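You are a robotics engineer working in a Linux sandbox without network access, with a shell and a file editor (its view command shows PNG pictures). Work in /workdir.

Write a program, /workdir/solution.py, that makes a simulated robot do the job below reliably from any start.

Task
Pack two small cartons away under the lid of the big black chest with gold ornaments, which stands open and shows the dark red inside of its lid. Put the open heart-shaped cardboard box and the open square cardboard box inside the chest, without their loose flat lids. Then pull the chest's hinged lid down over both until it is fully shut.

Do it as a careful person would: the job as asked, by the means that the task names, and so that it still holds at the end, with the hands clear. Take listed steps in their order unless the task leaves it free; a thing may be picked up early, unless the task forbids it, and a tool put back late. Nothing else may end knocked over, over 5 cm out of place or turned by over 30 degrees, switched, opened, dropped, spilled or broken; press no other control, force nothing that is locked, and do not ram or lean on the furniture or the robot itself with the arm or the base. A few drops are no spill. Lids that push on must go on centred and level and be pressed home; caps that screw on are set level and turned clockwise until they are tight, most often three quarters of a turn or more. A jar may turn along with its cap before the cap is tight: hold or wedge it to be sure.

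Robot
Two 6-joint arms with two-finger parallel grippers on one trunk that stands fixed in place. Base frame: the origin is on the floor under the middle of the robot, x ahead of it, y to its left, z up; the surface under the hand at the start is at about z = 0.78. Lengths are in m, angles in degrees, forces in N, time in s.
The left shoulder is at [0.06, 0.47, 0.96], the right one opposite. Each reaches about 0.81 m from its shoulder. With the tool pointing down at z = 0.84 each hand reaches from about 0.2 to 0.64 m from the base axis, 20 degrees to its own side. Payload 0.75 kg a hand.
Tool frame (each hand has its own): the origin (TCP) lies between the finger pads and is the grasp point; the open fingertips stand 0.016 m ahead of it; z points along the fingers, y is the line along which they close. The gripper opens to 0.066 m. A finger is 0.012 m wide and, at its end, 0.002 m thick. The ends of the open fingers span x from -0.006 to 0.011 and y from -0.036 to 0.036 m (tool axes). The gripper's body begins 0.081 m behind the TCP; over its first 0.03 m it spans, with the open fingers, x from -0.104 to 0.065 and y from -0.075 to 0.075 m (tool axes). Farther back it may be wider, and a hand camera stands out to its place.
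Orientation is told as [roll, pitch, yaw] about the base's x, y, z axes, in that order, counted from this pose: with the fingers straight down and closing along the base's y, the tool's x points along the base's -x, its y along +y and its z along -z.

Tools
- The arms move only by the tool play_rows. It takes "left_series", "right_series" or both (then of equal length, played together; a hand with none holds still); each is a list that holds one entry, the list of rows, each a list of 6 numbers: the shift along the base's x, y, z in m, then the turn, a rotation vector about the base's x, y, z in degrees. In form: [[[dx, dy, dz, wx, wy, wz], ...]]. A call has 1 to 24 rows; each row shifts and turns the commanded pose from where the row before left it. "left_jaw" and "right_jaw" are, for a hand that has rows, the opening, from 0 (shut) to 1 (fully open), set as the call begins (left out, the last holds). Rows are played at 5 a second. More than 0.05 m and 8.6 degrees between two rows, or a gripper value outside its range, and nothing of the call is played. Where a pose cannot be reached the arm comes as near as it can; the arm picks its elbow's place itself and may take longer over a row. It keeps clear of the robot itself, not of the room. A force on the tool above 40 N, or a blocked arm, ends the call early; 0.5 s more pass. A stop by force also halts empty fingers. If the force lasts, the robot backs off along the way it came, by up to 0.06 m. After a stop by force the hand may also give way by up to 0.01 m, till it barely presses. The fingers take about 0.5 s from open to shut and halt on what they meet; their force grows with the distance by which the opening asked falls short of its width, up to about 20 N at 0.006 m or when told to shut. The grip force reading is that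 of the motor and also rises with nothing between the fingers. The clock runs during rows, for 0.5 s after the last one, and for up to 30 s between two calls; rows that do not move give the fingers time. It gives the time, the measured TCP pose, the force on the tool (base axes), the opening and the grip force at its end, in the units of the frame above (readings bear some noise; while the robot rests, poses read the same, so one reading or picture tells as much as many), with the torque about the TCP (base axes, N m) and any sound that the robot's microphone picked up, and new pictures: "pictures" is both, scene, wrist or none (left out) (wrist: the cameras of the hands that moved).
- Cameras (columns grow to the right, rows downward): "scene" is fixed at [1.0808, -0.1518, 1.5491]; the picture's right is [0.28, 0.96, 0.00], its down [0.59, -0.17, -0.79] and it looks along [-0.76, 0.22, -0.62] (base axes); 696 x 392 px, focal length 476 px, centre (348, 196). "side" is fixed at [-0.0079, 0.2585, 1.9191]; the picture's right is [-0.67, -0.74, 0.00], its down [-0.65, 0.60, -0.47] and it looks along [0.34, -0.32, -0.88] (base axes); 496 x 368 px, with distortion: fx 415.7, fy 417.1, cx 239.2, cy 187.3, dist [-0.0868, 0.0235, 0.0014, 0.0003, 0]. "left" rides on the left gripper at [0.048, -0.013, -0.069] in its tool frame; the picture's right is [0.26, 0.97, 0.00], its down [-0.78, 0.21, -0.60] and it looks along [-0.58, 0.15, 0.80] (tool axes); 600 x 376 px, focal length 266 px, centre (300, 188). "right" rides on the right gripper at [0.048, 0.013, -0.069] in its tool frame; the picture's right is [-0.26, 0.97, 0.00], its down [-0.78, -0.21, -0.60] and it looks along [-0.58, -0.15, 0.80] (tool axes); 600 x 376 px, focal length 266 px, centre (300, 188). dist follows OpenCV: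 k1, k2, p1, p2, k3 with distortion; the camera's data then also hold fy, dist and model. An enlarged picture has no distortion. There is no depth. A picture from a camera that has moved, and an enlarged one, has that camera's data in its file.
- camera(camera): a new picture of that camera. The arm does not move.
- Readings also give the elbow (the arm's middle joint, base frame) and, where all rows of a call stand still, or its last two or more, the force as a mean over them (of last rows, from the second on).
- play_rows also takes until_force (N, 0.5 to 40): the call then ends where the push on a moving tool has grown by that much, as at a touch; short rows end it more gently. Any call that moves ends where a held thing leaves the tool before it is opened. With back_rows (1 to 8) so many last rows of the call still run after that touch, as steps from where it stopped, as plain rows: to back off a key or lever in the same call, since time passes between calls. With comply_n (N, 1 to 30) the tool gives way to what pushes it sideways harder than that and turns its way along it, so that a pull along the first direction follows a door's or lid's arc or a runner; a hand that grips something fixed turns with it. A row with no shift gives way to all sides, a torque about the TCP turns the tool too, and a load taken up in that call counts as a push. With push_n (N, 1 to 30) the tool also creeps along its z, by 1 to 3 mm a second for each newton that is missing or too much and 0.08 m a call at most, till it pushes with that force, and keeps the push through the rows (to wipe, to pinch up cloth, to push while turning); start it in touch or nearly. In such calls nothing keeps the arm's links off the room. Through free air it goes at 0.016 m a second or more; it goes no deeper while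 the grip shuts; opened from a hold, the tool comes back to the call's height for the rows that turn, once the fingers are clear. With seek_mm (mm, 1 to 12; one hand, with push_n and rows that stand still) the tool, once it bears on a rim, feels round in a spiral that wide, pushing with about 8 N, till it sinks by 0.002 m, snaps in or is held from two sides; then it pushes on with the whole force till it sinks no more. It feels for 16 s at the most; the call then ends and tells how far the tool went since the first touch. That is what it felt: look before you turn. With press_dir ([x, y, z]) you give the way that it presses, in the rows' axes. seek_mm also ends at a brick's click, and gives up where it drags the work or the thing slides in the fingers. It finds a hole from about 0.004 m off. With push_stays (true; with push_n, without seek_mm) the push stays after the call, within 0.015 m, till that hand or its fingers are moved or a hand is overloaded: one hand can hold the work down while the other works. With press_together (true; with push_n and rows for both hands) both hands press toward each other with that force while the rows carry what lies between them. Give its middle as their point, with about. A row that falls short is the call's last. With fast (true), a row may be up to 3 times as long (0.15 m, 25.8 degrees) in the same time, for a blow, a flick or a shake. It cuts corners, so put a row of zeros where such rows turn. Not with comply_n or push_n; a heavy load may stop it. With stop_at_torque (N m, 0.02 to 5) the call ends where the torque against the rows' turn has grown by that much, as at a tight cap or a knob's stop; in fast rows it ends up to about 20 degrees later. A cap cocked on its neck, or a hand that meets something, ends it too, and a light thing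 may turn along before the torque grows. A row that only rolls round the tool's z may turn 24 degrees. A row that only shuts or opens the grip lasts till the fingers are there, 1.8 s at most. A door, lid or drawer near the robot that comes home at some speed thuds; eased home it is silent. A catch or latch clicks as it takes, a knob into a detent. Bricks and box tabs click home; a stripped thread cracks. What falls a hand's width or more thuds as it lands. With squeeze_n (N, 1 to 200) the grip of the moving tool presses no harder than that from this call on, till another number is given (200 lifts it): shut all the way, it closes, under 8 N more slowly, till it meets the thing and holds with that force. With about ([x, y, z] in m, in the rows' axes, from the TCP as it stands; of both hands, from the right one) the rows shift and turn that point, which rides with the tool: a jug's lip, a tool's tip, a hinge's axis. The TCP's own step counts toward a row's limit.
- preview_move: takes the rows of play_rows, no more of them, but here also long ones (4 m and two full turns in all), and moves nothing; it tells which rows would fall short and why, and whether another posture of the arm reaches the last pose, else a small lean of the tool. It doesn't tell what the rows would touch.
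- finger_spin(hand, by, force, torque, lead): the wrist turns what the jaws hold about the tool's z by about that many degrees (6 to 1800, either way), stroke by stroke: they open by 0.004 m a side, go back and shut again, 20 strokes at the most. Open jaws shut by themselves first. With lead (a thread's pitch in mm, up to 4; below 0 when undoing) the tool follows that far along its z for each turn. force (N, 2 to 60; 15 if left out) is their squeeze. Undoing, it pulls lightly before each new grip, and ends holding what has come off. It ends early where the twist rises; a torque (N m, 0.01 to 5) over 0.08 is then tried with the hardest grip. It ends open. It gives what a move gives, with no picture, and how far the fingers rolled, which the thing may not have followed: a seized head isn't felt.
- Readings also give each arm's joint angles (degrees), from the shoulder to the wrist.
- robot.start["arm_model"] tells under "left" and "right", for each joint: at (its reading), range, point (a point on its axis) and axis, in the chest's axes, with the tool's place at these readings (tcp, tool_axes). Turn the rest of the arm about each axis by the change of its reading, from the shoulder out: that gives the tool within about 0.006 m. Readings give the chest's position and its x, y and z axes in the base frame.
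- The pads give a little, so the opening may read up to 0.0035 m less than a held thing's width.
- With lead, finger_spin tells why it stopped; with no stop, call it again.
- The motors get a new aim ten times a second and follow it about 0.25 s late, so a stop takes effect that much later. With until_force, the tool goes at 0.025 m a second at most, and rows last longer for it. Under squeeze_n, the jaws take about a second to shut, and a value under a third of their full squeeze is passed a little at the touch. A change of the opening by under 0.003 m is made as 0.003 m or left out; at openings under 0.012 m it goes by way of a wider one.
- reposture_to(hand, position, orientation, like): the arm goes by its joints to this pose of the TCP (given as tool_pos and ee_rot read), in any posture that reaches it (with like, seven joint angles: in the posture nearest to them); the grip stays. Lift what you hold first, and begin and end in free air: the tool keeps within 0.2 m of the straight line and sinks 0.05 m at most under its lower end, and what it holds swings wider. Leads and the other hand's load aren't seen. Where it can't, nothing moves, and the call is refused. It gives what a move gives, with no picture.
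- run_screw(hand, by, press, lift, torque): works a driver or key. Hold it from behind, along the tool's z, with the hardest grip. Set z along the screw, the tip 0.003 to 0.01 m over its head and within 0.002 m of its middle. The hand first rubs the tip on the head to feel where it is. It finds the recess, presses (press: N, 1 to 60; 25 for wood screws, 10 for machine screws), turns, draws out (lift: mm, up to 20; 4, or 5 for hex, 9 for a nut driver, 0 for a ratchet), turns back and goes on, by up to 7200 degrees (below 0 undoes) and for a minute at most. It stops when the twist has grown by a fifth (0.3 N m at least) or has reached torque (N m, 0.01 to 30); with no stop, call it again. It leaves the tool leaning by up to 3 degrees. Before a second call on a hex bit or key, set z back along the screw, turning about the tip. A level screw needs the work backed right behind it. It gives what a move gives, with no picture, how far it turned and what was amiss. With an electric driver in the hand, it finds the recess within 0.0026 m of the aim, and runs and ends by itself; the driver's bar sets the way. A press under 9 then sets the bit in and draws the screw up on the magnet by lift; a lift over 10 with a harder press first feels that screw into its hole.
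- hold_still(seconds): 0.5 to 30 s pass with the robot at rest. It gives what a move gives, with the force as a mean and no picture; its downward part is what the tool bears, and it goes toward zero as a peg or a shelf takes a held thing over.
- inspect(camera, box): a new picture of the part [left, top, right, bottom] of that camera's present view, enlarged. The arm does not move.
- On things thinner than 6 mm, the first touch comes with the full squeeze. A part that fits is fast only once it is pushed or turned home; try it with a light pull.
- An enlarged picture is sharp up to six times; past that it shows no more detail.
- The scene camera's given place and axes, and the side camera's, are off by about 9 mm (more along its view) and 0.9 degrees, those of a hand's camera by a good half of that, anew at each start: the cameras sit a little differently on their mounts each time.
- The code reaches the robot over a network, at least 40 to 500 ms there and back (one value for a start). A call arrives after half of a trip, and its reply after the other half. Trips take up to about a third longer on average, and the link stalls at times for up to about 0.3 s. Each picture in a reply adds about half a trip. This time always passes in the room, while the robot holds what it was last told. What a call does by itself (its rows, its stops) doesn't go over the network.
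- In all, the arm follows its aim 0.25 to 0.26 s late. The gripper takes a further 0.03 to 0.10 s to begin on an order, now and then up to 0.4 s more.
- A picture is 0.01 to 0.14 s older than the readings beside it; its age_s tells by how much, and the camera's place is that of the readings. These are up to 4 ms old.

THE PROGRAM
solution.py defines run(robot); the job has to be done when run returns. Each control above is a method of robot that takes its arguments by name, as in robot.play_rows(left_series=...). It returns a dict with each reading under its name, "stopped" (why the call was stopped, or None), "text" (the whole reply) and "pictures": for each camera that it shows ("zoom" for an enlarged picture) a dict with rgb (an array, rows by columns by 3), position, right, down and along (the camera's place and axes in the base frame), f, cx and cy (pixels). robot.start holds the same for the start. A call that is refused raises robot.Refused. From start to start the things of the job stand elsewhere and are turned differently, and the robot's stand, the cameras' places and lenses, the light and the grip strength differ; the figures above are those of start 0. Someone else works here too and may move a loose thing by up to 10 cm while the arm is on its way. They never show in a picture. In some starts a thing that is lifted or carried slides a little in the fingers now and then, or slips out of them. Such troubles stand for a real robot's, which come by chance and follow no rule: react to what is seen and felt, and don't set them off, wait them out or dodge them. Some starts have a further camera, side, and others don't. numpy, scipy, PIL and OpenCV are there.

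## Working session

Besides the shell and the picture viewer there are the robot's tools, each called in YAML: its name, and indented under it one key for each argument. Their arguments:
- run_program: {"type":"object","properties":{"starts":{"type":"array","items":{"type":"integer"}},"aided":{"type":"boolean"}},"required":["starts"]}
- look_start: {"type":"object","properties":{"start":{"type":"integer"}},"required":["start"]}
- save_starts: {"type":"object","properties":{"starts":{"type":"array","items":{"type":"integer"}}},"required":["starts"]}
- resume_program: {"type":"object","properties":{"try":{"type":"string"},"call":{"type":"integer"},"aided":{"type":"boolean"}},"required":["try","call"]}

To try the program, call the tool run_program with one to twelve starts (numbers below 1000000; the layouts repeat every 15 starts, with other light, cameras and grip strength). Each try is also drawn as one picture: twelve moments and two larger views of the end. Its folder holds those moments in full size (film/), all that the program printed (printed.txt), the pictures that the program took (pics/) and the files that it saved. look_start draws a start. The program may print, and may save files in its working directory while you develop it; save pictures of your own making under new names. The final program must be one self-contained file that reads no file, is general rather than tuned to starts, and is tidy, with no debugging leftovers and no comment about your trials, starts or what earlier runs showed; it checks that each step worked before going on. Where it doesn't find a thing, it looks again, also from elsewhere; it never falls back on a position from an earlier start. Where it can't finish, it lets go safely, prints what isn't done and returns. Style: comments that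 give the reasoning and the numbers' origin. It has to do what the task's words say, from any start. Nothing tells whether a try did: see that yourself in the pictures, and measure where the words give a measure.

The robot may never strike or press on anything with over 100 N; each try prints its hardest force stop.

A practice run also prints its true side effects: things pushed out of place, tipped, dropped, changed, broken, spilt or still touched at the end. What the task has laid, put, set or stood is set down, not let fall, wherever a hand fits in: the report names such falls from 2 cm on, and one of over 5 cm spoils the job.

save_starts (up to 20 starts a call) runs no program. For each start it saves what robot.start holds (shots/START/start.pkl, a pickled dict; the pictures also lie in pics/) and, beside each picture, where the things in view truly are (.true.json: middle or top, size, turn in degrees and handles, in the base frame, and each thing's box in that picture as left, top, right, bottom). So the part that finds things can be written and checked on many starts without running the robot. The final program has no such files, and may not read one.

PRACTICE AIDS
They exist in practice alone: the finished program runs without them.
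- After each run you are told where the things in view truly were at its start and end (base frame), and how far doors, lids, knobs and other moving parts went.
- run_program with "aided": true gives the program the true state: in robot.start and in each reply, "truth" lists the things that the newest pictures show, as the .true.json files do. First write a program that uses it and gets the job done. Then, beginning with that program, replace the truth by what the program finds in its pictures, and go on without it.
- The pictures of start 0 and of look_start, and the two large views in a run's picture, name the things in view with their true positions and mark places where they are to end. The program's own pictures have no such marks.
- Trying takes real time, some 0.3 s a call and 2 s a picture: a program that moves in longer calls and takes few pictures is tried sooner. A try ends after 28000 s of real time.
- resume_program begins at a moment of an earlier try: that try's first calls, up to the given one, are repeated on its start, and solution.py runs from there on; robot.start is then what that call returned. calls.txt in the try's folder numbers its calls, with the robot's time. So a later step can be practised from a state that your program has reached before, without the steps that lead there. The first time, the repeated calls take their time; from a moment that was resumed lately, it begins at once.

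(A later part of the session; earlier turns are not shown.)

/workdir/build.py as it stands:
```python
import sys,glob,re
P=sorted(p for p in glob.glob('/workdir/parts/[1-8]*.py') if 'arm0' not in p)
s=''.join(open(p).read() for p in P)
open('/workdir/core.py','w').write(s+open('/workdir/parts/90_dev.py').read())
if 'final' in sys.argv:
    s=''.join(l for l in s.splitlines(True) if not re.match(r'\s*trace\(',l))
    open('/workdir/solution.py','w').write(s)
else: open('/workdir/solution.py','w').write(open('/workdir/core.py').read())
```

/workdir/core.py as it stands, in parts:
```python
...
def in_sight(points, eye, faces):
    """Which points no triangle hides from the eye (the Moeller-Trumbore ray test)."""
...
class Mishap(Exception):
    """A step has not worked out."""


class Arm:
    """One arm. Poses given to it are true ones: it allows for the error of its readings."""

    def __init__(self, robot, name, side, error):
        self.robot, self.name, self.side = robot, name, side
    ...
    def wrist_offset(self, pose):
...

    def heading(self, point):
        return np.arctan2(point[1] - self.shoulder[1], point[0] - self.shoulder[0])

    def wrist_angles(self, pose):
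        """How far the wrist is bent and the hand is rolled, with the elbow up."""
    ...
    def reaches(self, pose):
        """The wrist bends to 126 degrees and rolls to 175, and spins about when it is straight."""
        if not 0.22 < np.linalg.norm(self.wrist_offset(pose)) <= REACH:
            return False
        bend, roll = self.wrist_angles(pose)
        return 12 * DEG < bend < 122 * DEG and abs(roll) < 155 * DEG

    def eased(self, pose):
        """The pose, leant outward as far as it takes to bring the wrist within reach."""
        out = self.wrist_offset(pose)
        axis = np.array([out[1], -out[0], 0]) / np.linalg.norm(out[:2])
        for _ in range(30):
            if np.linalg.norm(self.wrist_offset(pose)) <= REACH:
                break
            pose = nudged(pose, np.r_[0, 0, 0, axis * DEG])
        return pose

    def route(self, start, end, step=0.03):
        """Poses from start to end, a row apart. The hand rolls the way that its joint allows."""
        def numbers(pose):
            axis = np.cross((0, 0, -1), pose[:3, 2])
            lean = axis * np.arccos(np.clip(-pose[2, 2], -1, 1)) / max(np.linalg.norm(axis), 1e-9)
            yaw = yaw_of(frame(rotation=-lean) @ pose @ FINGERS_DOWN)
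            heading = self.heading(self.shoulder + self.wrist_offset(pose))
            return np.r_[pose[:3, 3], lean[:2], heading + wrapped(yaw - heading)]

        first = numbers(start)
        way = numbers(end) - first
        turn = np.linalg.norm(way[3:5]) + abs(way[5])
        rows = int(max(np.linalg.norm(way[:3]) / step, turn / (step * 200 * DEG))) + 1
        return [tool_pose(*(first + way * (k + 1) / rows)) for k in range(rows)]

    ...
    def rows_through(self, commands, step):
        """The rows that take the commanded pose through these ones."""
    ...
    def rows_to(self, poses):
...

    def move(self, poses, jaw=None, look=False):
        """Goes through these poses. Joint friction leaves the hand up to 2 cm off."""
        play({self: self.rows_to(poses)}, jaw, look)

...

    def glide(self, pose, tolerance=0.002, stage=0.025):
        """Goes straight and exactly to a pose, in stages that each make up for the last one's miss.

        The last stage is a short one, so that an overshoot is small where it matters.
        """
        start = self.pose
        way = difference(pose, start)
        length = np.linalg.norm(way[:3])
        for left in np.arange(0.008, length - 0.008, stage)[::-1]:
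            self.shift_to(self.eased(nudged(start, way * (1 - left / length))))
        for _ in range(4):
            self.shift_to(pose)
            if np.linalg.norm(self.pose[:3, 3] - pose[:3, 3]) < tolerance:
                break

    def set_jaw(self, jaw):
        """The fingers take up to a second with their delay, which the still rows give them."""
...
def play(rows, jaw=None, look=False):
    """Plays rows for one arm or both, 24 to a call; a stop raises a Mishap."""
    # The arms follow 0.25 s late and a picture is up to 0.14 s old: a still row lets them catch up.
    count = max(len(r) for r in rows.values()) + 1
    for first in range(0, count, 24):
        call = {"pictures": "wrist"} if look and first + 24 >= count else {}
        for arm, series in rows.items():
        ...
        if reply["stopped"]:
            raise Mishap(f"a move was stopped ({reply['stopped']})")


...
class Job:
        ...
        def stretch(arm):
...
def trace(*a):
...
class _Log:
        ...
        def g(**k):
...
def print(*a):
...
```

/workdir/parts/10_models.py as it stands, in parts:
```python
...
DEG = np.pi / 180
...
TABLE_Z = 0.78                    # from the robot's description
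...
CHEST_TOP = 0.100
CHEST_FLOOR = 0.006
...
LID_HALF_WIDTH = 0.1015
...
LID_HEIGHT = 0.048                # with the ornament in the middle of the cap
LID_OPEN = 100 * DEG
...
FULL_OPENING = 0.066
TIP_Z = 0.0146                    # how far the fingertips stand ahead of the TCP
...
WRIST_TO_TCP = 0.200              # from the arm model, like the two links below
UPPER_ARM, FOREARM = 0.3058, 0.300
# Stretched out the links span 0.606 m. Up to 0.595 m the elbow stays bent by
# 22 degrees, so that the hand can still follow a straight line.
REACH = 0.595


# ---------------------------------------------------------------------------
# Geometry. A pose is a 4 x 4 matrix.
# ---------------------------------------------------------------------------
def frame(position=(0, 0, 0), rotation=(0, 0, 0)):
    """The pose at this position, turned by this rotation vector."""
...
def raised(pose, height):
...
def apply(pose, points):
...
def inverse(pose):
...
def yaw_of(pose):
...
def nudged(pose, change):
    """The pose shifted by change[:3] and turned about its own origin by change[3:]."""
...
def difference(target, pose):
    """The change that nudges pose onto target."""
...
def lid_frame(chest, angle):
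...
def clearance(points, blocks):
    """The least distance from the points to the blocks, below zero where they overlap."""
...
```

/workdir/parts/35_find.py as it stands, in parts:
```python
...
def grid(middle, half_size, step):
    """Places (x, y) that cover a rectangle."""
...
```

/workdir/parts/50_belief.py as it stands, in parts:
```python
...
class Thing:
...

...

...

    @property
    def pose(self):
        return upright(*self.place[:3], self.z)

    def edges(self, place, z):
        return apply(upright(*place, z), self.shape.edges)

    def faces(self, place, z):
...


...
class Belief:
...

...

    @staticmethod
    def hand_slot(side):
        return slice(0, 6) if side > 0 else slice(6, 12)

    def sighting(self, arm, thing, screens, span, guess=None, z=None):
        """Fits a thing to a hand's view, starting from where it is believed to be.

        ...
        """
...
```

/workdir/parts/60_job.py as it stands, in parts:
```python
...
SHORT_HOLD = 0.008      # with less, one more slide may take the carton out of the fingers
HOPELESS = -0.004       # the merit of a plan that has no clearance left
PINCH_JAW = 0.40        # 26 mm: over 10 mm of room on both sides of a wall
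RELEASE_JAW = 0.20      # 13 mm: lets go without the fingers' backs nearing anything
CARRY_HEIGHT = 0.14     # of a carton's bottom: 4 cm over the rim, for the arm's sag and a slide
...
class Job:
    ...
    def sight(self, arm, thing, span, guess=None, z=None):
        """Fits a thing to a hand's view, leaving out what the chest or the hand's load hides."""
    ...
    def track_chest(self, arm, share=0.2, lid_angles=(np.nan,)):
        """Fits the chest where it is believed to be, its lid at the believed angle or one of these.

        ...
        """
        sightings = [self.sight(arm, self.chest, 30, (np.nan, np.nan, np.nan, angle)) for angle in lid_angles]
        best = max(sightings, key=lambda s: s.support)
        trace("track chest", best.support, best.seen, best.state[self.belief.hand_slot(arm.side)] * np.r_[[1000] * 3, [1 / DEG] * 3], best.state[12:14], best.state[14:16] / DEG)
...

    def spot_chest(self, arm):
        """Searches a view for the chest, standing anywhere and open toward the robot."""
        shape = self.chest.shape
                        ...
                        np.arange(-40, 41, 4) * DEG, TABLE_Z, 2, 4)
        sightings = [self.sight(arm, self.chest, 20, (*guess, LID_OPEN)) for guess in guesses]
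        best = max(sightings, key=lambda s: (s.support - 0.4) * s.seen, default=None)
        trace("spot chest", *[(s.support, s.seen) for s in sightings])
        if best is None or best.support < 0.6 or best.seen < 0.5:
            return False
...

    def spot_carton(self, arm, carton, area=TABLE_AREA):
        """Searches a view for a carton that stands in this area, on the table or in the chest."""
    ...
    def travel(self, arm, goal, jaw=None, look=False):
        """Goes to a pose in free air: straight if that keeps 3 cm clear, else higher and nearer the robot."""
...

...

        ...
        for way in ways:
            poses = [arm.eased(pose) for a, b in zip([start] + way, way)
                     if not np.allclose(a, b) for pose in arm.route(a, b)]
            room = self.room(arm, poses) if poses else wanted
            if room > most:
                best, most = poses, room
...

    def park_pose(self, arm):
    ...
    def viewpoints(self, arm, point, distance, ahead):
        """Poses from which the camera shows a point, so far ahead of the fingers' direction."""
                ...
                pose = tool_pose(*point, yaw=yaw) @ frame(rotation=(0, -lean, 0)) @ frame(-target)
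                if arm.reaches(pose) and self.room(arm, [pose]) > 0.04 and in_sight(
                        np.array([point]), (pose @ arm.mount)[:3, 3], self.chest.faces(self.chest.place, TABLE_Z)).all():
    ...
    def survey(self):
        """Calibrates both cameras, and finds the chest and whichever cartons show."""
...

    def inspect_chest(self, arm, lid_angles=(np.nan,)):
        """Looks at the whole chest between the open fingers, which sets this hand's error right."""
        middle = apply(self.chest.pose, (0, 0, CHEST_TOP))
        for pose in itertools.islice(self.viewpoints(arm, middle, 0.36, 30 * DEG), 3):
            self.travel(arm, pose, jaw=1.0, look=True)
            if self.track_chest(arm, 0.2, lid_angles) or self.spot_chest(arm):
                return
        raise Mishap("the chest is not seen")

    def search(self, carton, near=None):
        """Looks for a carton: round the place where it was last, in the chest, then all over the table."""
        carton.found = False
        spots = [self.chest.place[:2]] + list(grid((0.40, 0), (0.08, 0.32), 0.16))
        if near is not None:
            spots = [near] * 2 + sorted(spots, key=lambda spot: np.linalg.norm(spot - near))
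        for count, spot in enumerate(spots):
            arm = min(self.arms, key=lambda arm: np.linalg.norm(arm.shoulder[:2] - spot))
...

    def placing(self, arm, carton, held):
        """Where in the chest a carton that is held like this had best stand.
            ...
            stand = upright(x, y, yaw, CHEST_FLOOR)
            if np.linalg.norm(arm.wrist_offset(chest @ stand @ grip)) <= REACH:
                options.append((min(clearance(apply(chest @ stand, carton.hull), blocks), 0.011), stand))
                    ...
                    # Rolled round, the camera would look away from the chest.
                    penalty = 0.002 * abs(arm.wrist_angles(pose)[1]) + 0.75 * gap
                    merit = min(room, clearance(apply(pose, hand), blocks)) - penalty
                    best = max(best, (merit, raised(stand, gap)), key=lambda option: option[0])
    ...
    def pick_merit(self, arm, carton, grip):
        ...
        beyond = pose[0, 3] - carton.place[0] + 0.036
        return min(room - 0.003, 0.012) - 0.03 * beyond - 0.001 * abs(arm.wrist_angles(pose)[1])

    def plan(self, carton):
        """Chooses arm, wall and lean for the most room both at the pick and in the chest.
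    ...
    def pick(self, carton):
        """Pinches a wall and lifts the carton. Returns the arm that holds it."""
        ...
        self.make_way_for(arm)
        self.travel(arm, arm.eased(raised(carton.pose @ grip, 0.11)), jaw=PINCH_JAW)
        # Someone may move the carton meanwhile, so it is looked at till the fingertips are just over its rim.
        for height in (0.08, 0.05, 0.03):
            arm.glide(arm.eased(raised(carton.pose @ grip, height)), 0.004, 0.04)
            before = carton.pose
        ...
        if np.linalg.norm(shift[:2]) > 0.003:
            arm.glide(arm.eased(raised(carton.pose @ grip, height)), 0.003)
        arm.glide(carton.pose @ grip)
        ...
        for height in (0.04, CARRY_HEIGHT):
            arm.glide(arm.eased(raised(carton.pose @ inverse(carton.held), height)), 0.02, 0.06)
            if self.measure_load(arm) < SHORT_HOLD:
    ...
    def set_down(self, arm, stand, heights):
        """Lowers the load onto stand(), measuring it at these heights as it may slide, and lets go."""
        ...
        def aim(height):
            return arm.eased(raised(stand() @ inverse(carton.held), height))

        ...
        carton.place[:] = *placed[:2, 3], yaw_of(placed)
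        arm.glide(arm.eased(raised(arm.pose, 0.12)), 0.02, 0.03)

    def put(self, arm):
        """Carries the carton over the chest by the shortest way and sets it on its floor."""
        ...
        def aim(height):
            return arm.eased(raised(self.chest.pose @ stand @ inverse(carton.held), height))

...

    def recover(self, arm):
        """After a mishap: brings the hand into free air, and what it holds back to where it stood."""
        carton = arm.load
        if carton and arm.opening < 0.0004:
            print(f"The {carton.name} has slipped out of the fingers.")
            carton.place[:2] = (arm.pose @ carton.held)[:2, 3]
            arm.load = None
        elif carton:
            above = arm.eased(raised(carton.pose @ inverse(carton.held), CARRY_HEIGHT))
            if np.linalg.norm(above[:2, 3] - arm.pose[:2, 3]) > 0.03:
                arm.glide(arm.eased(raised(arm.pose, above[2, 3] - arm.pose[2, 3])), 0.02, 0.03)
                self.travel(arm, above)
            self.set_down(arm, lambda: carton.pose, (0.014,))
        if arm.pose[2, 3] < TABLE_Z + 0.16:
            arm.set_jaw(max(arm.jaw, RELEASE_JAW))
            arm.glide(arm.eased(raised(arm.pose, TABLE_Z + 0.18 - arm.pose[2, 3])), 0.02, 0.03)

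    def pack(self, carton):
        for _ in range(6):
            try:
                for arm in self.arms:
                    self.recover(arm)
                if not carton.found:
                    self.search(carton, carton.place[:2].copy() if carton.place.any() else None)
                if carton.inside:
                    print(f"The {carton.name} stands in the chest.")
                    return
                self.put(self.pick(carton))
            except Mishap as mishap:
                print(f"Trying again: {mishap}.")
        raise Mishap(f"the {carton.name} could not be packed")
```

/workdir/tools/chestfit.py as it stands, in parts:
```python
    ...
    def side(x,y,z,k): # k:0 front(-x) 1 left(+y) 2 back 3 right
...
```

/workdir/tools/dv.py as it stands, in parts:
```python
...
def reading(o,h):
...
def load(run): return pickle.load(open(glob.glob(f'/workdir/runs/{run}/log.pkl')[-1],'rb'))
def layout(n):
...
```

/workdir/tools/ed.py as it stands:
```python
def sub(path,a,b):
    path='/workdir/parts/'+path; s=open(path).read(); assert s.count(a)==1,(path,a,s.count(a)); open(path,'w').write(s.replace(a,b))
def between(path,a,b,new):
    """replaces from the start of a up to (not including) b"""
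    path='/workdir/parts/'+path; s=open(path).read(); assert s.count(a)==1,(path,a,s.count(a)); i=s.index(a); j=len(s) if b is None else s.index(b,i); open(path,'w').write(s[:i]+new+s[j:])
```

```bash
cd /workdir/tools && cp -r ../parts ../out/parts_015 && python - <<'E'
from ed import *
sub('10_models.py','''# Stretched out the links span 0.606 m. Up to 0.595 m the elbow stays bent by
# 22 degrees, so that the hand can still follow a straight line.
REACH = 0.595
''','''# Stretched out the links span 0.606 m. Up to 0.595 m the elbow stays bent by
# 22 degrees, so that the hand can still follow a straight line.
REACH = 0.595
# The elbow's friction of nearly 4 N m reads as a force along the arm, the more the
# straighter it is. Up to this stretch (bent by 44 degrees) that stays under the 40 N stop.
EASY_REACH = 0.562
''')
sub('40_arm.py','''    """A step has not worked out."""

''','''    """A step has not worked out."""


class ForceStop(Mishap):
    """The robot has ended a move because it reads too much force."""

''')
sub('40_arm.py','''    def heading(self, point):''','''    def stretch(self, pose):
        return np.linalg.norm(self.wrist_offset(pose))

    def heading(self, point):''')
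sub('40_arm.py','''        if not 0.22 < np.linalg.norm(self.wrist_offset(pose)) <= REACH:''','''        if not 0.22 < self.stretch(pose) <= REACH:''')
between('40_arm.py','    def eased(self, pose):','    def route(','''    def eased(self, pose, *ends):
        """The pose, leant outward till it stretches the arm little, or no more than these other poses do."""
        reach = np.clip(max(map(self.stretch, ends)) + 0.001, EASY_REACH, REACH)
        out = self.wrist_offset(pose)
        axis = np.array([out[1], -out[0], 0]) / np.linalg.norm(out[:2])
        for _ in range(30):
            if self.stretch(pose) <= reach:
                break
            pose = nudged(pose, np.r_[0, 0, 0, axis * DEG])
        return pose

    def above(self, pose, height):
        return self.eased(raised(pose, height), pose)

''')
between('40_arm.py','    def move(self, poses','    def glide(','''    def persist(self, rows, jaw=None, look=False):
        """Plays rows(). Near full stretch friction alone can stop a move, which is then taken up again."""
        for tries_left in (2, 1, 0):
            try:
                return play({self: rows()}, jaw, look)
            except ForceStop:
                if not tries_left or self.stretch(self.pose) < EASY_REACH - 0.015:
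                    raise

    def move(self, poses, jaw=None, look=False):
        """Goes through these poses, from the nearest one on. Joint friction leaves the hand up to 2 cm off."""
        def rows():
            gaps = [np.linalg.norm(difference(pose, self.pose) * np.repeat((1, WRIST_TO_TCP), 3)) for pose in poses]
            return self.rows_to(poses[np.argmin(gaps):])

        self.persist(rows, jaw, look)

    def shift_to(self, *poses, step=0.008):
        """Asks for the way from where the hand truly is, which carries the friction's share along."""
        def rows():
            # Friction and weight account for 4.5 cm at full stretch; more means that the hand is held up.
            if np.linalg.norm(self.command[:3, 3] - self.reading[:3, 3]) > 0.06:
                raise Mishap(f"the {self.name} hand does not follow")
            return self.rows_through([nudged(self.command, difference(pose, self.pose)) for pose in poses], step)

        self.persist(rows)

''')
sub('40_arm.py','self.shift_to(self.eased(nudged(start, way * (1 - left / length))))','self.shift_to(self.eased(nudged(start, way * (1 - left / length)), start, pose))')
sub('40_arm.py','''            raise Mishap(f"a move was stopped ({reply['stopped']})")''','''            if "force" in reply["stopped"]:
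                raise ForceStop("a move met too much force")
            raise Mishap(f"a move was {reply['stopped']}")''')

f='60_job.py'
sub(f,'''            poses = [arm.eased(pose) for a, b in zip([start] + way, way)
                     if not np.allclose(a, b) for pose in arm.route(a, b)]
            room = self.room(arm, poses) if poses else wanted
''','''            poses = [arm.eased(pose, start, goal) for a, b in zip([start] + way, way) for pose in arm.route(a, b)]
            room = self.room(arm, poses)
''')
sub(f,'''                if arm.reaches(pose) and self.room(arm, [pose]) > 0.04 and in_sight(''','''                if arm.reaches(pose) and arm.stretch(pose) < EASY_REACH and self.room(arm, [pose]) > 0.04 and in_sight(''')
sub(f,'''            if np.linalg.norm(arm.wrist_offset(chest @ stand @ grip)) <= REACH:''','''            if arm.stretch(chest @ stand @ grip) <= REACH:''')
sub(f,'''                    penalty = 0.002 * abs(arm.wrist_angles(pose)[1]) + 0.75 * gap
''','''                    penalty = 0.002 * abs(arm.wrist_angles(pose)[1]) + 0.75 * gap + self.strain(arm, pose)
''')
sub(f,'''        return min(room - 0.003, 0.012) - 0.03 * beyond - 0.001 * abs(arm.wrist_angles(pose)[1])
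''','''        return min(room - 0.003, 0.012) - 0.03 * beyond - 0.001 * abs(arm.wrist_angles(pose)[1]) - self.strain(arm, pose)
''')
sub(f,'''    def placing(self, arm, carton, held):''','''    @staticmethod
    def strain(arm, pose):
        """Near full stretch the hand is less exact, which counts as up to 4 mm less clearance."""
        return 0.12 * max(0.0, arm.stretch(pose) - EASY_REACH)

    def placing(self, arm, carton, held):''')
sub(f,'HOPELESS = -0.004 ','HOPELESS = -0.008 ')
sub(f,'self.travel(arm, arm.eased(raised(carton.pose @ grip, 0.11)), jaw=PINCH_JAW)','self.travel(arm, arm.above(carton.pose @ grip, 0.11), jaw=PINCH_JAW)')
sub(f,'arm.glide(arm.eased(raised(carton.pose @ grip, height)), 0.004, 0.04)','arm.glide(arm.above(carton.pose @ grip, height), 0.004, 0.04)')
sub(f,'arm.glide(arm.eased(raised(carton.pose @ grip, height)), 0.003)','arm.glide(arm.above(carton.pose @ grip, height), 0.003)')
sub(f,'arm.glide(arm.eased(raised(carton.pose @ inverse(carton.held), height)), 0.02, 0.06)','arm.glide(arm.above(carton.pose @ inverse(carton.held), height), 0.02, 0.06)')
sub(f,'return arm.eased(raised(stand() @ inverse(carton.held), height))','return arm.above(stand() @ inverse(carton.held), height)')
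sub(f,'arm.glide(arm.eased(raised(arm.pose, 0.12)), 0.02, 0.03)','arm.glide(arm.above(arm.pose, 0.12), 0.02, 0.03)')
sub(f,'return arm.eased(raised(self.chest.pose @ stand @ inverse(carton.held), height))','return arm.above(self.chest.pose @ stand @ inverse(carton.held), height)')
sub(f,'''        sightings = [self.sight(arm, self.chest, 30, (np.nan, np.nan, np.nan, angle)) for angle in lid_angles]
''','''        sightings = [self.sight(arm, self.chest, 30 if np.isnan(angle) else 60, (np.nan, np.nan, np.nan, angle))
                     for angle in lid_angles]
''')
between(f,'    def recover(self, arm):',None,'''    def recover(self, arm):
        """After a mishap: brings the hand into free air, and what it holds back to where it stood."""
        carton = arm.load
        if carton is None and arm.pose[2, 3] > TABLE_Z + 0.16:
            return
        # A plain move to just above where the hand is ends any pressing.
        if carton is None:
            arm.set_jaw(max(arm.jaw, RELEASE_JAW))
        arm.move([arm.above(arm.pose, 0.03)])
        if carton and arm.opening < 0.0004:
            print(f"The {carton.name} has slipped out of the fingers.")
            carton.place[:2] = (arm.pose @ carton.held)[:2, 3]
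            arm.load = None
        elif carton:
            above = arm.above(carton.pose @ inverse(carton.held), CARRY_HEIGHT)
            if np.linalg.norm(above[:2, 3] - arm.pose[:2, 3]) > 0.03:
                arm.glide(arm.above(arm.pose, above[2, 3] - arm.pose[2, 3]), 0.02, 0.03)
                self.travel(arm, above)
            self.set_down(arm, lambda: carton.pose, (0.014,))
        if arm.pose[2, 3] < TABLE_Z + 0.16:
            arm.glide(arm.above(arm.pose, TABLE_Z + 0.18 - arm.pose[2, 3]), 0.02, 0.03)

    def pack(self, carton):
        for _ in range(6):
            try:
                for arm in self.arms:
                    self.recover(arm)
                if not carton.found:
                    self.search(carton, carton.place[:2].copy() if carton.place.any() else None)
                if carton.inside:
                    return
                self.put(self.pick(carton))
            except Mishap as mishap:
                print(f"Trying again: {mishap}.")
        raise Mishap(f"the {carton.name} could not be packed")

    def pack_both(self):
        """Packs the cartons, till a last look into the chest shows both of them there."""
        for _ in range(3):
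            for carton in self.cartons:
                self.pack(carton)
            for carton in self.cartons:
                self.search(carton, carton.place[:2].copy())
            if all(carton.inside for carton in self.cartons):
                print("Both boxes stand in the chest.")
                return
        raise Mishap("the boxes do not stay in the chest")

''')
E
cat > ../parts/70_lid.py <<'E'
    # -- The lid ----------------------------------------------------------------------

    def lid_grip(self, arm, angle, depth, tilt, under):
        """The tool pose, from the arm's own side, with the open fingers astride the lid.

        The lower fingertip is depth inside the lid's side edge and so far under its
        plate, and the fingers point down at the lid's plane by tilt.
        """
        s = arm.side
        sideways = np.eye(4)
        sideways[:3, :3] = np.array([(-1, 0, 0), (0, 0, -s), (0, -s, 0)]).T
        tip = frame((-LID_GRIP_RADIUS, s * (LID_HALF_WIDTH - depth), -under), (s * tilt, 0, 0))
        return lid_frame(self.chest.pose, angle) @ tip @ sideways @ frame((0, -s * FULL_OPENING / 2, -TIP_Z))

    def straddle_lid(self, arm):
        """Brings the open fingers astride the standing lid from its side."""
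        angle = self.chest.lid_angle
        # Coming from in front keeps the hand off the things that stand behind the chest.
        self.travel(arm, self.lid_grip(arm, angle - 25 * DEG, -0.09, 0, LID_PLAY), jaw=1.0)
        self.travel(arm, self.lid_grip(arm, angle, -0.07, 0, LID_PLAY), look=True)
        # Lying sideways, the hand is up to 2 cm from where it is read, so it is measured anew, twice.
        for depth in (-0.03, PULL_DEPTH):
            if not self.track_chest(arm, 0.1):
                raise Mishap("the chest is not seen from the side")
            arm.glide(self.lid_grip(arm, self.chest.lid_angle, depth, 0, LID_PLAY), 0.003)

    def lower_lid(self, arm):
        """Pulls the lid forward till it rests on the lower finger, lowers it and slips that finger out."""
        start = self.chest.lid_angle / DEG
        for degrees in [d for d in (start - 4, 90, 80, 70, 60, 50, 40, 30, 20, 12) if d <= start - 4]:
            # The hinge holds the lid down to about 70 degrees. From there on the upper finger is idle.
            share = np.clip((60 - degrees) / 40, 0, 1)
            depth = PULL_DEPTH + share * (REST_DEPTH - PULL_DEPTH)
            pose = self.lid_grip(arm, degrees * DEG, depth, share * REST_TILT, LID_PLAY * (degrees > 60))
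            arm.shift_to(pose)
            trace("lid", degrees, difference(pose, arm.pose)[:3] * 1000, difference(pose, arm.pose)[3:] / DEG)
            if degrees in (50, 30, 12):
                self.track_chest(arm, 0.05, [(degrees + 1) * DEG])
        # The rest is one move without corrections: these would press the finger onto the
        # rim, where it drags the chest along. The lid slides down its slope as it leaves.
        way = [self.lid_grip(arm, 0, depth, REST_TILT, -height)
               for depth, height in ((REST_DEPTH, RIM_GAP + 0.005), (0.004, RIM_GAP), (-0.004, RIM_GAP))]
        arm.shift_to(*way, step=0.002)
        trace("lid out", difference(way[-1], arm.pose)[:3] * 1000, arm.opening)
        arm.glide(self.lid_grip(arm, 0, -0.07, REST_TILT, -0.03), 0.02)

    def leave_lid(self, arm):
        """Draws a hand that lies sideways back along its fingers till they are clear of the lid."""
        if arm.pose[2, 2] > -0.6 and self.room(arm, [arm.pose]) < 0.02:
            arm.move([raised(arm.pose, 0.02) @ frame((0, 0, -0.09))])

    def close_lid(self):
        """Closes the lid with the nearer hand, till a look from above shows it shut."""
        arm = min(self.arms, key=lambda arm: arm.stretch(self.lid_grip(arm, LID_OPEN, PULL_DEPTH, 0, LID_PLAY)))
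        for _ in range(4):
            try:
                self.leave_lid(arm)
                self.inspect_chest(arm, LID_RESTS)
                if self.chest.shut:
                    print("The lid is shut.")
                    return
                self.straddle_lid(arm)
                self.lower_lid(arm)
                self.chest.place[3] = 0.0
            except Mishap as mishap:
                print(f"Trying again: {mishap}.")
        raise Mishap("the lid could not be shut")

    def withdraw(self, arm):
        """Sets down what a hand holds and takes it clear of everything."""
        self.leave_lid(arm)
        self.recover(arm)
        self.travel(arm, self.park_pose(arm), jaw=1.0)


LID_GRIP_RADIUS = 0.15
LID_PLAY = 0.012
PULL_DEPTH = 0.036
REST_DEPTH = 0.018
REST_TILT = 22 * DEG
RIM_GAP = 0.004
LID_RESTS = (0.0, 80 * DEG, LID_OPEN)


def run(robot):
    job = Job(robot)
    try:
        job.survey()
        job.pack_both()
        job.close_lid()
    except (Mishap, robot.Refused) as trouble:
        print(f"Giving up: {trouble}.")
        for carton in job.cartons:
            if not carton.inside:
                print(f"Not done: the {carton.name} is not known to be in the chest.")
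        print("Not done: the lid is not known to be shut.")
    for arm in job.arms:
        try:
            job.withdraw(arm)
        except (Mishap, robot.Refused) as trouble:
            print(f"The {arm.name} hand stays where it is: {trouble}.")
E
python - <<'E'
from ed import *
sub('50_belief.py','''    def edges(self, place, z):
        return np.r_[super()''','''    @property
    def shut(self):
        """The angle is measured to about a degree, and nothing in the chest could prop the lid that little."""
        return abs(self.lid_angle) < 3 * DEG

    def edges(self, place, z):
        return np.r_[super()''')
E
cd .. && python build.py && cat > tools/tplan.py <<'E'
from dv import *
import core; from core import *
class R: pass
for n in [int(a) for a in sys.argv[1:]] or range(15):
    r=R(); r.start=pickle.load(open(f'/workdir/shots/{n}/start.pkl','rb')); T=layout(n); J=Job(r); t=time.time()
    J.chest.place[:]=*T['black chest']['centre'][:2],0,LID_OPEN; J.chest.found=True; line=f"{n} ch{np.round(J.chest.place[:2]*100)}"
    for c,nm in zip(J.cartons,('heart box','square box')):
        y=T[nm]['yaw']*DEG; p=np.array(T[nm]['centre'][:2])+(0.0054*np.array([-np.sin(y),np.cos(y)]) if nm[0]=='h' else 0); c.place[:]=*p,y; c.found=True
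    for c in J.cartons:
        try: m,a,g=J.plan(c)
        except Mishap as e: line+=' FAIL'; continue
        m2,S=J.placing(a,c,inverse(g)); S=J.chest.pose@S; P=S@g; lean=np.arctan2(g[2,0],-g[2,2])/DEG
        line+=f" | {a.name[0]} m{m*1000:.0f} ({J.pick_merit(a,c,g)*1000:.0f},{m2*1000:.0f}) ln{lean:.0f} rl{a.wrist_angles(c.pose@g)[1]/DEG:.0f}>{a.wrist_angles(P)[1]/DEG:.0f} st{a.stretch(c.pose@g)*1000:.0f}>{a.stretch(P)*1000:.0f} z{(g[2,3]-c.height)*1000:.0f}"
        c.place[:]=*S[:2,3],yaw_of(S); c.z=TABLE_Z+CHEST_FLOOR
    print(line,[int(1000*a.stretch(J.lid_grip(a,LID_OPEN,.036,0,.012))) for a in J.arms],round(time.time()-t))
E
cd tools && python tplan.py
```

```text
0 ch[42. -5.] | l m2 (10,4) ln0 rl11>-137 st442>577 z-2 | r m9 (11,9) ln0 rl-80>-12 st439>540 z-7 [562, 527] 3
1 ch[42.  0.] | l m6 (11,9) ln6 rl51>14 st354>569 z-2 | r m8 (10,10) ln0 rl84>-25 st450>561 z-2 [543, 543] 8
2 ch[42.  5.] | l m6 (10,8) ln12 rl-28>18 st507>552 z-8 | r m6 (11,8) ln0 rl-47>-35 st500>578 z-2 [527, 562] 10
3 ch[42.  0.] | l m6 (10,6) ln0 rl-85>-131 st417>558 z-7 | r m8 (10,10) ln0 rl62>-25 st374>560 z-2 [543, 543] 7
4 ch[47. -5.] | l m-4 (10,-1) ln6 rl-57>-131 st466>591 z-2 | r m8 (11,9) ln6 rl13>-45 st434>566 z-7 [607, 575] 5
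5 ch[42. 10.] | l m7 (11,7) ln0 rl-19>-123 st445>487 z-7 | r m-0 (10,1) ln6 rl16>147 st421>593 z-7 [516, 585] 7
6 ch[42.  5.] | l m7 (9,10) ln6 rl103>-12 st373>536 z-2 | r m6 (11,8) ln0 rl-16>-35 st405>578 z-2 [527, 562] 8
7 ch[42.  0.] | l m6 (11,6) ln0 rl-35>-131 st367>559 z-7 | r m8 (11,10) ln0 rl23>-25 st395>560 z-2 [543, 543] 8
8 ch[42.  0.] | l m6 (10,9) ln6 rl75>-14 st373>576 z-2 | r m8 (10,10) ln0 rl-100>-37 st438>547 z-2 [542, 542] 9
9 ch[42. -5.] | l m2 (9,4) ln0 rl-135>-154 st430>575 z-2 | r m8 (11,9) ln6 rl-46>-40 st319>532 z-7 [562, 527] 8
10 ch[42.  0.] | l m5 (11,7) ln0 rl39>-16 st403>560 z-2 | r m8 (10,9) ln6 rl-99>-38 st402>569 z-7 [542, 542] 5
11 ch[42.  0.] | l m6 (10,6) ln0 rl27>-131 st433>558 z-7 | r m8 (10,10) ln0 rl-5>-25 st348>560 z-2 [543, 543] 8
12 ch[47.  5.] | l m6 (10,6) ln0 rl-2>-141 st403>556 z-7 | r m2 (10,2) ln6 rl81>140 st516>582 z-7 [575, 607] 8
13 ch[42.  0.] | l m6 (11,6) ln0 rl-28>-131 st395>558 z-7 | r m8 (10,10) ln0 rl13>-25 st392>560 z-2 [543, 543] 7
14 ch[42.  0.] | l m6 (6,6) ln0 rl10>-148 st420>557 z-7 | r m9 (10,9) ln0 rl-78>-6 st377>563 z-7 [543, 543] 6
```

```bash
cd /workdir/tools && python - <<'E'
from ed import *
f='60_job.py'
sub(f,'''            for carton in self.cartons:
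                self.search(carton, carton.place[:2].copy())
''','''            arm = min(self.arms, key=lambda arm: np.linalg.norm(arm.pose[:2, 3] - self.chest.place[:2]))
            self.inspect_chest(arm)
            for carton in self.cartons:
                carton.found = self.spot_carton(arm, carton, (carton.place[:2], (0.02, 0.02)))
            for carton in self.cartons:
                if not carton.found:
                    self.search(carton)
''')
sub(f,'''    def search(self, carton, near=None):
        """Looks for a carton: round the place where it was last, in the chest, then all over the table."""
        carton.found = False
        spots = [self.chest.place[:2]] + list(grid((0.40, 0), (0.08, 0.32), 0.16))
        if near is not None:
            spots = [near] * 2 + sorted(spots, key=lambda spot: np.linalg.norm(spot - near))
''','''    def search(self, carton):
        """Looks for a carton: twice round the place where it was last seen, then in the chest and all over the table."""
        spots = [self.chest.place[:2]] + list(grid((0.40, 0), (0.08, 0.32), 0.16))
        if carton.place.any():
            last = carton.place[:2].copy()
            spots = [last] * 2 + sorted(spots, key=lambda spot: np.linalg.norm(spot - last))
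''')
sub(f,'self.search(carton, carton.place[:2].copy() if carton.place.any() else None)','self.search(carton)')
sub(f,'''    def spot_chest(self, arm):
        """Searches a view for the chest, standing anywhere and open toward the robot."""''','''    def spot_chest(self, arm, lid_angles=(LID_OPEN,)):
        """Searches a view for the chest, standing anywhere with its front toward the robot."""''')
sub(f,'''        sightings = [self.sight(arm, self.chest, 20, (*guess, LID_OPEN)) for guess in guesses]''','''        sightings = [self.sight(arm, self.chest, 20, (*guess, angle)) for guess in guesses for angle in lid_angles]''')
sub(f,'''        if best is None or best.support < 0.6 or best.seen < 0.5:''','''        if best is None or best.support < 0.6 or best.seen < 0.4:''')
sub(f,'''    def inspect_chest(self, arm, lid_angles=(np.nan,)):''','''    def inspect_chest(self, arm, lid_angles=(LID_OPEN,)):''')
sub(f,'''or self.spot_chest(arm):
                return''','''or self.spot_chest(arm, lid_angles):
                return''')
sub('70_lid.py','''                self.chest.place[3] = 0.0
''','')
E
cd .. && python build.py && python -c "import solution"
```

```text
(no output)
```

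run_program:
  starts: [57,64,65,60]

```text
start 57: the program ran to its end; ended at 296 s after 129 calls; force stops 0; side effects: none; picture: runs/016_start57/film.png
truly, at the start (base frame, m): heart box middle [0.415, 0.301, 0.794], turned -149.0 degrees; black chest top [0.47, 0.05, 0.786], turned -90.0 degrees; square box middle [0.521, -0.177, 0.797], turned -54.0 degrees; black chest lid middle [0.608, 0.05, 0.973], turned to 100.0 degrees (shut 0.0, open 100.0); blank film middle [0.415, -0.56, 0.78], its own corners [[0.52, -0.412, 0.78], [0.31, -0.412, 0.78], [0.31, -0.708, 0.78], [0.52, -0.709, 0.78]], 100% lying open; black chest middle [0.47, 0.05, 0.83], turned -90.0 degrees
truly, at the end (base frame, m): heart box middle [0.499, 0.095, 0.8], turned -29.0 degrees; square box middle [0.462, 0.004, 0.803], turned -90.0 degrees; black chest lid middle [0.47, 0.051, 0.904], turned to -0.0 degrees (shut 0.0, open 100.0); blank film middle [0.415, -0.56, 0.78], its own corners [[0.52, -0.412, 0.78], [0.31, -0.412, 0.78], [0.31, -0.708, 0.78], [0.52, -0.709, 0.78]], 100% lying open
truly, parts that move: black chest lid turns from 0 (shut) to 100 (open) degrees: 100 at the start, -0 to 100 on the way, -0 at the end; plant spray bottle trigger turns from 0 (shut) to 20 (open) degrees: -0 at the start, -0 to -0 on the way, -0 at the end; printer tray slides from 0 (shut) to 348 (open) mm: 0 at the start, 0 to 0 on the way, 0 at the end; print key slides from 0 (shut) to 2 (open) mm: -0 at the start, -0 to -0 on the way, -0 at the end
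Both boxes stand in the chest.
Trying again: the chest is not seen.
Trying again: the chest is not seen.
Trying again: the chest is not seen.
Giving up: the lid could not be shut.
Not done: the lid is not known to be shut.

start 64: the program ran to its end; ended at 286 s after 125 calls; force stops 0; side effects: none; picture: runs/016_start64/film.png
truly, at the start (base frame, m): heart box middle [0.481, 0.249, 0.794], turned 164.0 degrees; black chest top [0.47, -0.05, 0.786], turned -90.0 degrees; square box middle [0.439, -0.335, 0.797], turned -80.0 degrees; black chest lid middle [0.608, -0.05, 0.973], turned to 100.0 degrees (shut 0.0, open 100.0); black chest middle [0.47, -0.05, 0.83], turned -90.0 degrees
truly, at the end (base frame, m): heart box middle [0.46, 0.004, 0.8], turned -150.0 degrees; black chest top [0.47, -0.05, 0.786], turned -90.0 degrees; square box middle [0.473, -0.098, 0.803], turned 0.0 degrees; black chest lid middle [0.47, -0.05, 0.904], turned to -0.0 degrees (shut 0.0, open 100.0); blank film middle [0.415, -0.66, 0.78], its own corners [[0.52, -0.512, 0.78], [0.31, -0.512, 0.78], [0.31, -0.808, 0.78], [0.52, -0.809, 0.78]], 100% lying open
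truly, parts that move: black chest lid turns from 0 (shut) to 100 (open) degrees: 100 at the start, -0 to 100 on the way, -0 at the end; plant spray bottle trigger turns from 0 (shut) to 20 (open) degrees: -0 at the start, -0 to -0 on the way, -0 at the end; printer tray slides from 0 (shut) to 348 (open) mm: 0 at the start, 0 to 0 on the way, 0 at the end; power key slides from 0 (shut) to 2 (open) mm: -0 at the start, -0 to -0 on the way, -0 at the end; print key slides from 0 (shut) to 2 (open) mm: -0 at the start, -0 to -0 on the way, -0 at the end; print head slides from 0 (shut) to 210 (open) mm: 0 at the start, 0 to 0 on the way, 0 at the end; printer lid turns from 0 (shut) to 105 (open) degrees: -0 at the start, -0 to -0 on the way, -0 at the end; lamp arm turns from 0 (shut) to 80 (open) degrees: 0 at the start, 0 to 0 on the way, 0 at the end
Both boxes stand in the chest.
Trying again: the chest is not seen.
Trying again: the chest is not seen.
Trying again: the chest is not seen.
Giving up: the lid could not be shut.
Not done: the lid is not known to be shut.

start 65: the program ran to its end; ended at 239 s after 125 calls; force stops 0; side effects: none; picture: runs/016_start65/film.png
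truly, at the start (base frame, m): heart box middle [0.48, 0.283, 0.794], turned 126.0 degrees; black chest top [0.42, 0.1, 0.786], turned -90.0 degrees; square box middle [0.321, -0.155, 0.797], turned 28.0 degrees; black chest lid middle [0.558, 0.1, 0.973], turned to 100.0 degrees (shut 0.0, open 100.0); black chest middle [0.42, 0.1, 0.83], turned -90.0 degrees; blank film middle [0.365, -0.51, 0.78], its own corners [[0.47, -0.362, 0.78], [0.26, -0.362, 0.78], [0.26, -0.658, 0.78], [0.47, -0.659, 0.78]], 100% lying open; power key middle [0.55, -0.532, 0.831], slid to -0.0 (shut 0.0, open 0.002)
truly, at the end (base frame, m): heart box middle [0.442, 0.149, 0.8], turned -150.0 degrees; square box middle [0.41, 0.068, 0.803], turned 0.0 degrees; black chest lid middle [0.42, 0.1, 0.904], turned to -0.0 degrees (shut 0.0, open 100.0); blank film middle [0.365, -0.51, 0.78], its own corners [[0.47, -0.362, 0.78], [0.26, -0.362, 0.78], [0.26, -0.658, 0.78], [0.47, -0.659, 0.78]], 100% lying open; power key middle [0.55, -0.532, 0.831], slid to -0.0 (shut 0.0, open 0.002); ink pad middle [0.54, 0.425, 0.787], turned -90.0 degrees; palette middle [0.55, 0.595, 0.786], turned -87.0 degrees; print key middle [0.62, -0.532, 0.831], slid to -0.0 (shut 0.0, open 0.002)
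truly, parts that move: black chest lid turns from 0 (shut) to 100 (open) degrees: 100 at the start, -0 to 100 on the way, -0 at the end; power key slides from 0 (shut) to 2 (open) mm: -0 at the start, -0 to -0 on the way, -0 at the end; printer tray slides from 0 (shut) to 348 (open) mm: 0 at the start, 0 to 0 on the way, 0 at the end; print key slides from 0 (shut) to 2 (open) mm: -0 at the start, -0 to -0 on the way, -0 at the end; plant spray bottle trigger turns from 0 (shut) to 20 (open) degrees: -0 at the start, -0 to -0 on the way, -0 at the end
Both boxes stand in the chest.
Trying again: the chest is not seen.
Trying again: the chest is not seen.
Trying again: the chest is not seen.
Giving up: the lid could not be shut.
Not done: the lid is not known to be shut.

start 60: the program ran to its end; ended at 270 s after 144 calls; force stops 0; side effects: none; picture: runs/016_start60/film.png
truly, at the start (base frame, m): heart box middle [0.373, 0.155, 0.794], turned 76.0 degrees; black chest top [0.42, -0.05, 0.786], turned -90.0 degrees; square box middle [0.482, -0.262, 0.797], turned 107.0 degrees; black chest lid middle [0.558, -0.05, 0.973], turned to 100.0 degrees (shut 0.0, open 100.0); black chest middle [0.42, -0.05, 0.83], turned -90.0 degrees
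truly, at the end (base frame, m): heart box middle [0.409, 0.003, 0.8], turned -150.0 degrees; black chest top [0.42, -0.05, 0.786], turned -90.0 degrees; square box middle [0.446, -0.088, 0.803], turned 60.0 degrees; black chest lid middle [0.42, -0.05, 0.904], turned to -0.0 degrees (shut 0.0, open 100.0); blank film middle [0.365, -0.66, 0.78], its own corners [[0.47, -0.512, 0.78], [0.26, -0.512, 0.78], [0.26, -0.808, 0.78], [0.47, -0.809, 0.78]], 100% lying open; palette middle [0.55, 0.445, 0.786], turned -87.0 degrees
truly, parts that move: black chest lid turns from 0 (shut) to 100 (open) degrees: 100 at the start, -0 to 100 on the way, -0 at the end; plant spray bottle trigger turns from 0 (shut) to 20 (open) degrees: -0 at the start, -0 to -0 on the way, -0 at the end; printer tray slides from 0 (shut) to 348 (open) mm: 0 at the start, 0 to 0 on the way, 0 at the end; power key slides from 0 (shut) to 2 (open) mm: -0 at the start, -0 to -0 on the way, -0 at the end; print key slides from 0 (shut) to 2 (open) mm: -0 at the start, -0 to -0 on the way, -0 at the end; print head slides from 0 (shut) to 210 (open) mm: 0 at the start, 0 to 0 on the way, 0 at the end; lamp arm turns from 0 (shut) to 80 (open) degrees: 0 at the start, 0 to 0 on the way, 0 at the end
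Trying again: the heart-shaped box is no longer where it was.
Both boxes stand in the chest.
Trying again: the chest is not seen.
Trying again: the chest is not seen.
Trying again: the chest is not seen.
Giving up: the lid could not be shut.
Not done: the lid is not known to be shut.
```

```bash
cd /workdir/tools && python tr.py 016_start57 105 129 | head -50; for r in 64 65 60; do python tr.py 016_start$r "lid out|HEARD"; done; python fstat.py 016
```

```text
[108] lid 96.245 [-3.37 1.09 25.92] [-0.9 -2.02 -0.21]
[109] lid 90 [-1.36 1.48 -0.2 ] [-0.484 -0.016 -0.383]
[110] lid 80 [ 2.27 0.79 -1.53] [-0.083 0.286 -0.067]
[111] lid 70 [ 0.97 0.9 -1.96] [-0.108 -0.079 -0.242]
[112] lid 60 [-0.78 -2.33 -4.9 ] [-0.017 0.404 -0.624]
[113] lid 50 [-0.93 -0.58 -1.38] [-0.291 -0.068 -0.608]
[114] track chest 0.596 0.127 [14.72 9.98 10.65 -3.45 -0.42 2.65] [0.475 0.052] [-0.97 50.24]
[115] lid 40 [1.49 0.69 0.82] [-0.376 0.048 -0.095]
[116] lid 30 [ 0.3 -0.09 -2.46] [-0.102 -0.11 -0.049]
[117] track chest 0.678 0.165 [14.68 7.34 9.12 -2.91 -0.24 1.42] [0.475 0.052] [-0.99 32.13]
[118] lid 20 [ 2.07 -0.96 -0.33] [-0.189 -0.12 -0.368]
[119] lid 12 [ 1.67 -0.78 -0.86] [-0.518 0.037 0.424]
[120] track chest 0.666 0.241 [14.96 6.89 7.55 -2.16 -0.08 1.52] [0.475 0.052] [-1.02 13.57]
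[122] HEARD heard: thud
[123] lid out [ 0.5 2.63 -4.18] 0.066
[127] PRINT Trying again: the chest is not seen.
[127] PRINT Trying again: the chest is not seen.
[127] PRINT Trying again: the chest is not seen.
[127] PRINT Giving up: the lid could not be shut.
[127] PRINT Not done: the lid is not known to be shut.
[127] travel left [0.28 0.45 1.12] 12 0.063 0.030
[128] travel right [ 0.28 -0.45 1.12] 1 0.400 0.030
[119] HEARD heard: thud
[119] lid out [ 1.18 -4.16 -2.85] 0.066
[119] HEARD heard: thud
[119] lid out [ 0.95 1.89 -1.52] 0.066
[137] HEARD heard: thud
[138] lid out [-0.78 -1.92 -6.03] 0.066
016_start57 | l Fmax 34 at 51, min elbow 45, tau 3.8 | r Fmax 38 at 42, min elbow 41, tau 3.6 0
016_start60 | l Fmax 33 at 47, min elbow 47, tau 3.8 | r Fmax 30 at 57, min elbow 55, tau 4.0 0
016_start64 | l Fmax 38 at 39, min elbow 38, tau 3.6 | r Fmax 34 at 51, min elbow 45, tau 4.0 0
016_start65 | l Fmax 22 at 80, min elbow 68, tau 0.0 | r Fmax 38 at 35, min elbow 33, tau 2.9 0
```

```bash
cd /workdir/tools && python calls.py 016_start57 96 110 q; for r in 64 65 60; do python tr.py 016_start$r "^lid 9"; done; python tr.py 016_start57 90 108
```

```text
96 r 14 p 278.2 -446.2 1116.7 | ask -33 -367 68 | lag -1 -2 7 / 0.2 -1.0 0.3 | F 2 2 -8 | w 0.0659 | q 6 -26 0 105 0 100 7
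97 l 12 p 333.7 159.5 1096.1 | ask 59 -294 -27 | lag 4 -5 -2 / 0.2 -0.6 -0.2 | F -10 14 -9 | w 0.0659 | q 51 5 0 77 -5 89 20
98 l 24 p 490.8 231.9 1050.9 | ask 158 73 -44 | lag 5 -4 -0 / -0.8 -0.0 -0.8 | F -17 2 -3 | w 0.0659 | q 8 16 0 93 67 72 30
99 l 10 p 554.0 255.8 1031.5 | ask 63 27 -18 | lag 5 -1 1 / -0.9 -0.8 -0.8 | F -19 -0 1 | w 0.0659 | q 2 35 0 81 89 86 49
100 l 7 p 621.1 238.1 1024.4 | ask 65 -21 -7 | lag 3 -4 1 / -1.0 -1.0 -0.7 | F -27 2 0 | w 0.0659 | q 3 50 0 55 88 85 86
101 l 5 p 616.2 215.7 1018.1 | ask -6 -23 -6 | lag 2 -5 2 / -1.3 -1.1 -0.8 | F -16 2 1 | w 0.0659 | q 6 50 0 54 88 84 86
102 l 5 p 608.4 192.1 1012.8 | ask -7 -25 -5 | lag 3 -6 2 / -1.5 -0.7 -0.9 | F -24 5 2 | w 0.0659 | q 8 51 0 54 89 83 86
103 l 3 p 607.1 182.7 1010.1 | ask -1 -8 -2 | lag 4 -5 2 / -1.6 -0.7 -0.8 | F -26 5 3 | w 0.0659 | q 9 52 0 53 89 83 86
104 l 1 p 607.2 182.7 1010.2 | ask 0 0 0 | lag 4 -5 2 / -1.6 -0.7 -0.7 | F -25 5 1 | w 0.0659 | q 9 52 0 53 89 83 86
105 l 5 p 606.4 152.4 1010.9 | ask -0 -31 1 | lag 4 -6 3 / -1.6 -0.8 -0.8 | F -28 8 2 | w 0.0659 | q 12 53 0 50 89 80 88
106 l 5 p 606.5 127.0 1012.0 | ask -0 -26 1 | lag 4 -6 2 / -1.3 -0.9 -0.6 | F -28 8 2 | w 0.0659 | q 14 55 0 47 90 78 89
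107 l 3 p 606.7 118.3 1012.2 | ask -0 -8 0 | lag 3 -5 2 / -1.0 -1.0 -0.5 | F -30 9 1 | w 0.0659 | q 15 56 0 45 90 77 90
108 l 4 p 599.5 117.8 989.1 | ask -11 1 3 | lag 0 -4 28 / -1.9 -3.0 -0.6 | F 32 -8 -6 | w 0.0659 | q 16 55 0 51 90 76 84
109 l 7 p 581.3 117.6 1018.4 | ask -20 1 29 | lag -1 -3 28 / -2.0 -3.1 -0.8 | F 30 -8 -5 | w 0.0659 | q 16 48 0 59 91 75 74
110 l 8 p 551.3 118.6 1021.1 | ask -28 2 1 | lag 1 -2 27 / -1.7 -2.8 -0.6 | F 25 -7 -6 | w 0.0659 | q 17 42 0 70 93 75 58
[105] lid 96.150 [-2.71 -1.55 23.55] [ 0.83 -2.22 0.25]
[106] lid 90 [-1.95 -0.05 0.77] [ 0.101 -0.173 0.062]
[104] lid 96.134 [-5.59 0.76 8.23] [-0.07 -1.05 0.22]
[105] lid 90 [-1.49 -0.1 10.73] [ 0.08 -1.14 0.23]
[123] lid 96.088 [-4.18 -0.67 17.83] [ 0.6 -1.59 -0.06]
[124] lid 90 [-1.97 0.57 -0.49] [-0.407 0.052 0.302]
[91] track chest 0.792 0.101 [ 4.15 -2.1 1.04 -0.32 0.8 0.77] [0.474 0.052] [ -0.83 101.11]
[93] travel right [ 0.31 -0.08 1.06] 23 0.050 0.030
[95] track chest 0.667 0.633 [ 2.45 -2.02 -0.06 -0.28 1.34 0.5 ] [0.474 0.052] [ -0.55 100.78]
[95] PRINT Both boxes stand in the chest.
[95] travel right [ 0.28 -0.45 1.12] 13 0.166 0.030
[96] travel left [0.34 0.16 1.09] 11 0.199 0.030
[97] track chest 0.792 0.785 [-0.8 2.89 -2.09 -2.04 1.77 -0.96] [0.475 0.052] [ -0.48 100.88]
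[97] travel left [0.56 0.26 1.03] 32 0.088 0.030
[99] travel left [0.62 0.24 1.02] 5 0.070 0.030
[100] track chest 0.669 0.342 [14.25 12.37 12.81 -3.03 -0.75 1.61] [0.475 0.052] [ -0.66 100.35]
[104] track chest 0.736 0.342 [14.61 11.26 11.8 -3.09 -0.4 1.71] [0.475 0.052] [ -0.67 100.25]
[108] lid 96.245 [-3.37 1.09 25.92] [-0.9 -2.02 -0.21]
```

```bash
cd /workdir/tools && python - <<'E'
from ed import *
f='60_job.py'
sub(f,'''        middle = apply(self.chest.pose, (0, 0, CHEST_TOP))
        for pose in itertools.islice(self.viewpoints(arm, middle, 0.36, 30 * DEG), 3):''','''        middle = apply(self.chest.pose, (0, 0, CHEST_TOP + LID_HEIGHT))
        for pose in itertools.islice(self.viewpoints(arm, middle, 0.32, 33 * DEG), 3):''')
E
cd .. && python build.py
```

```text
(no output)
```

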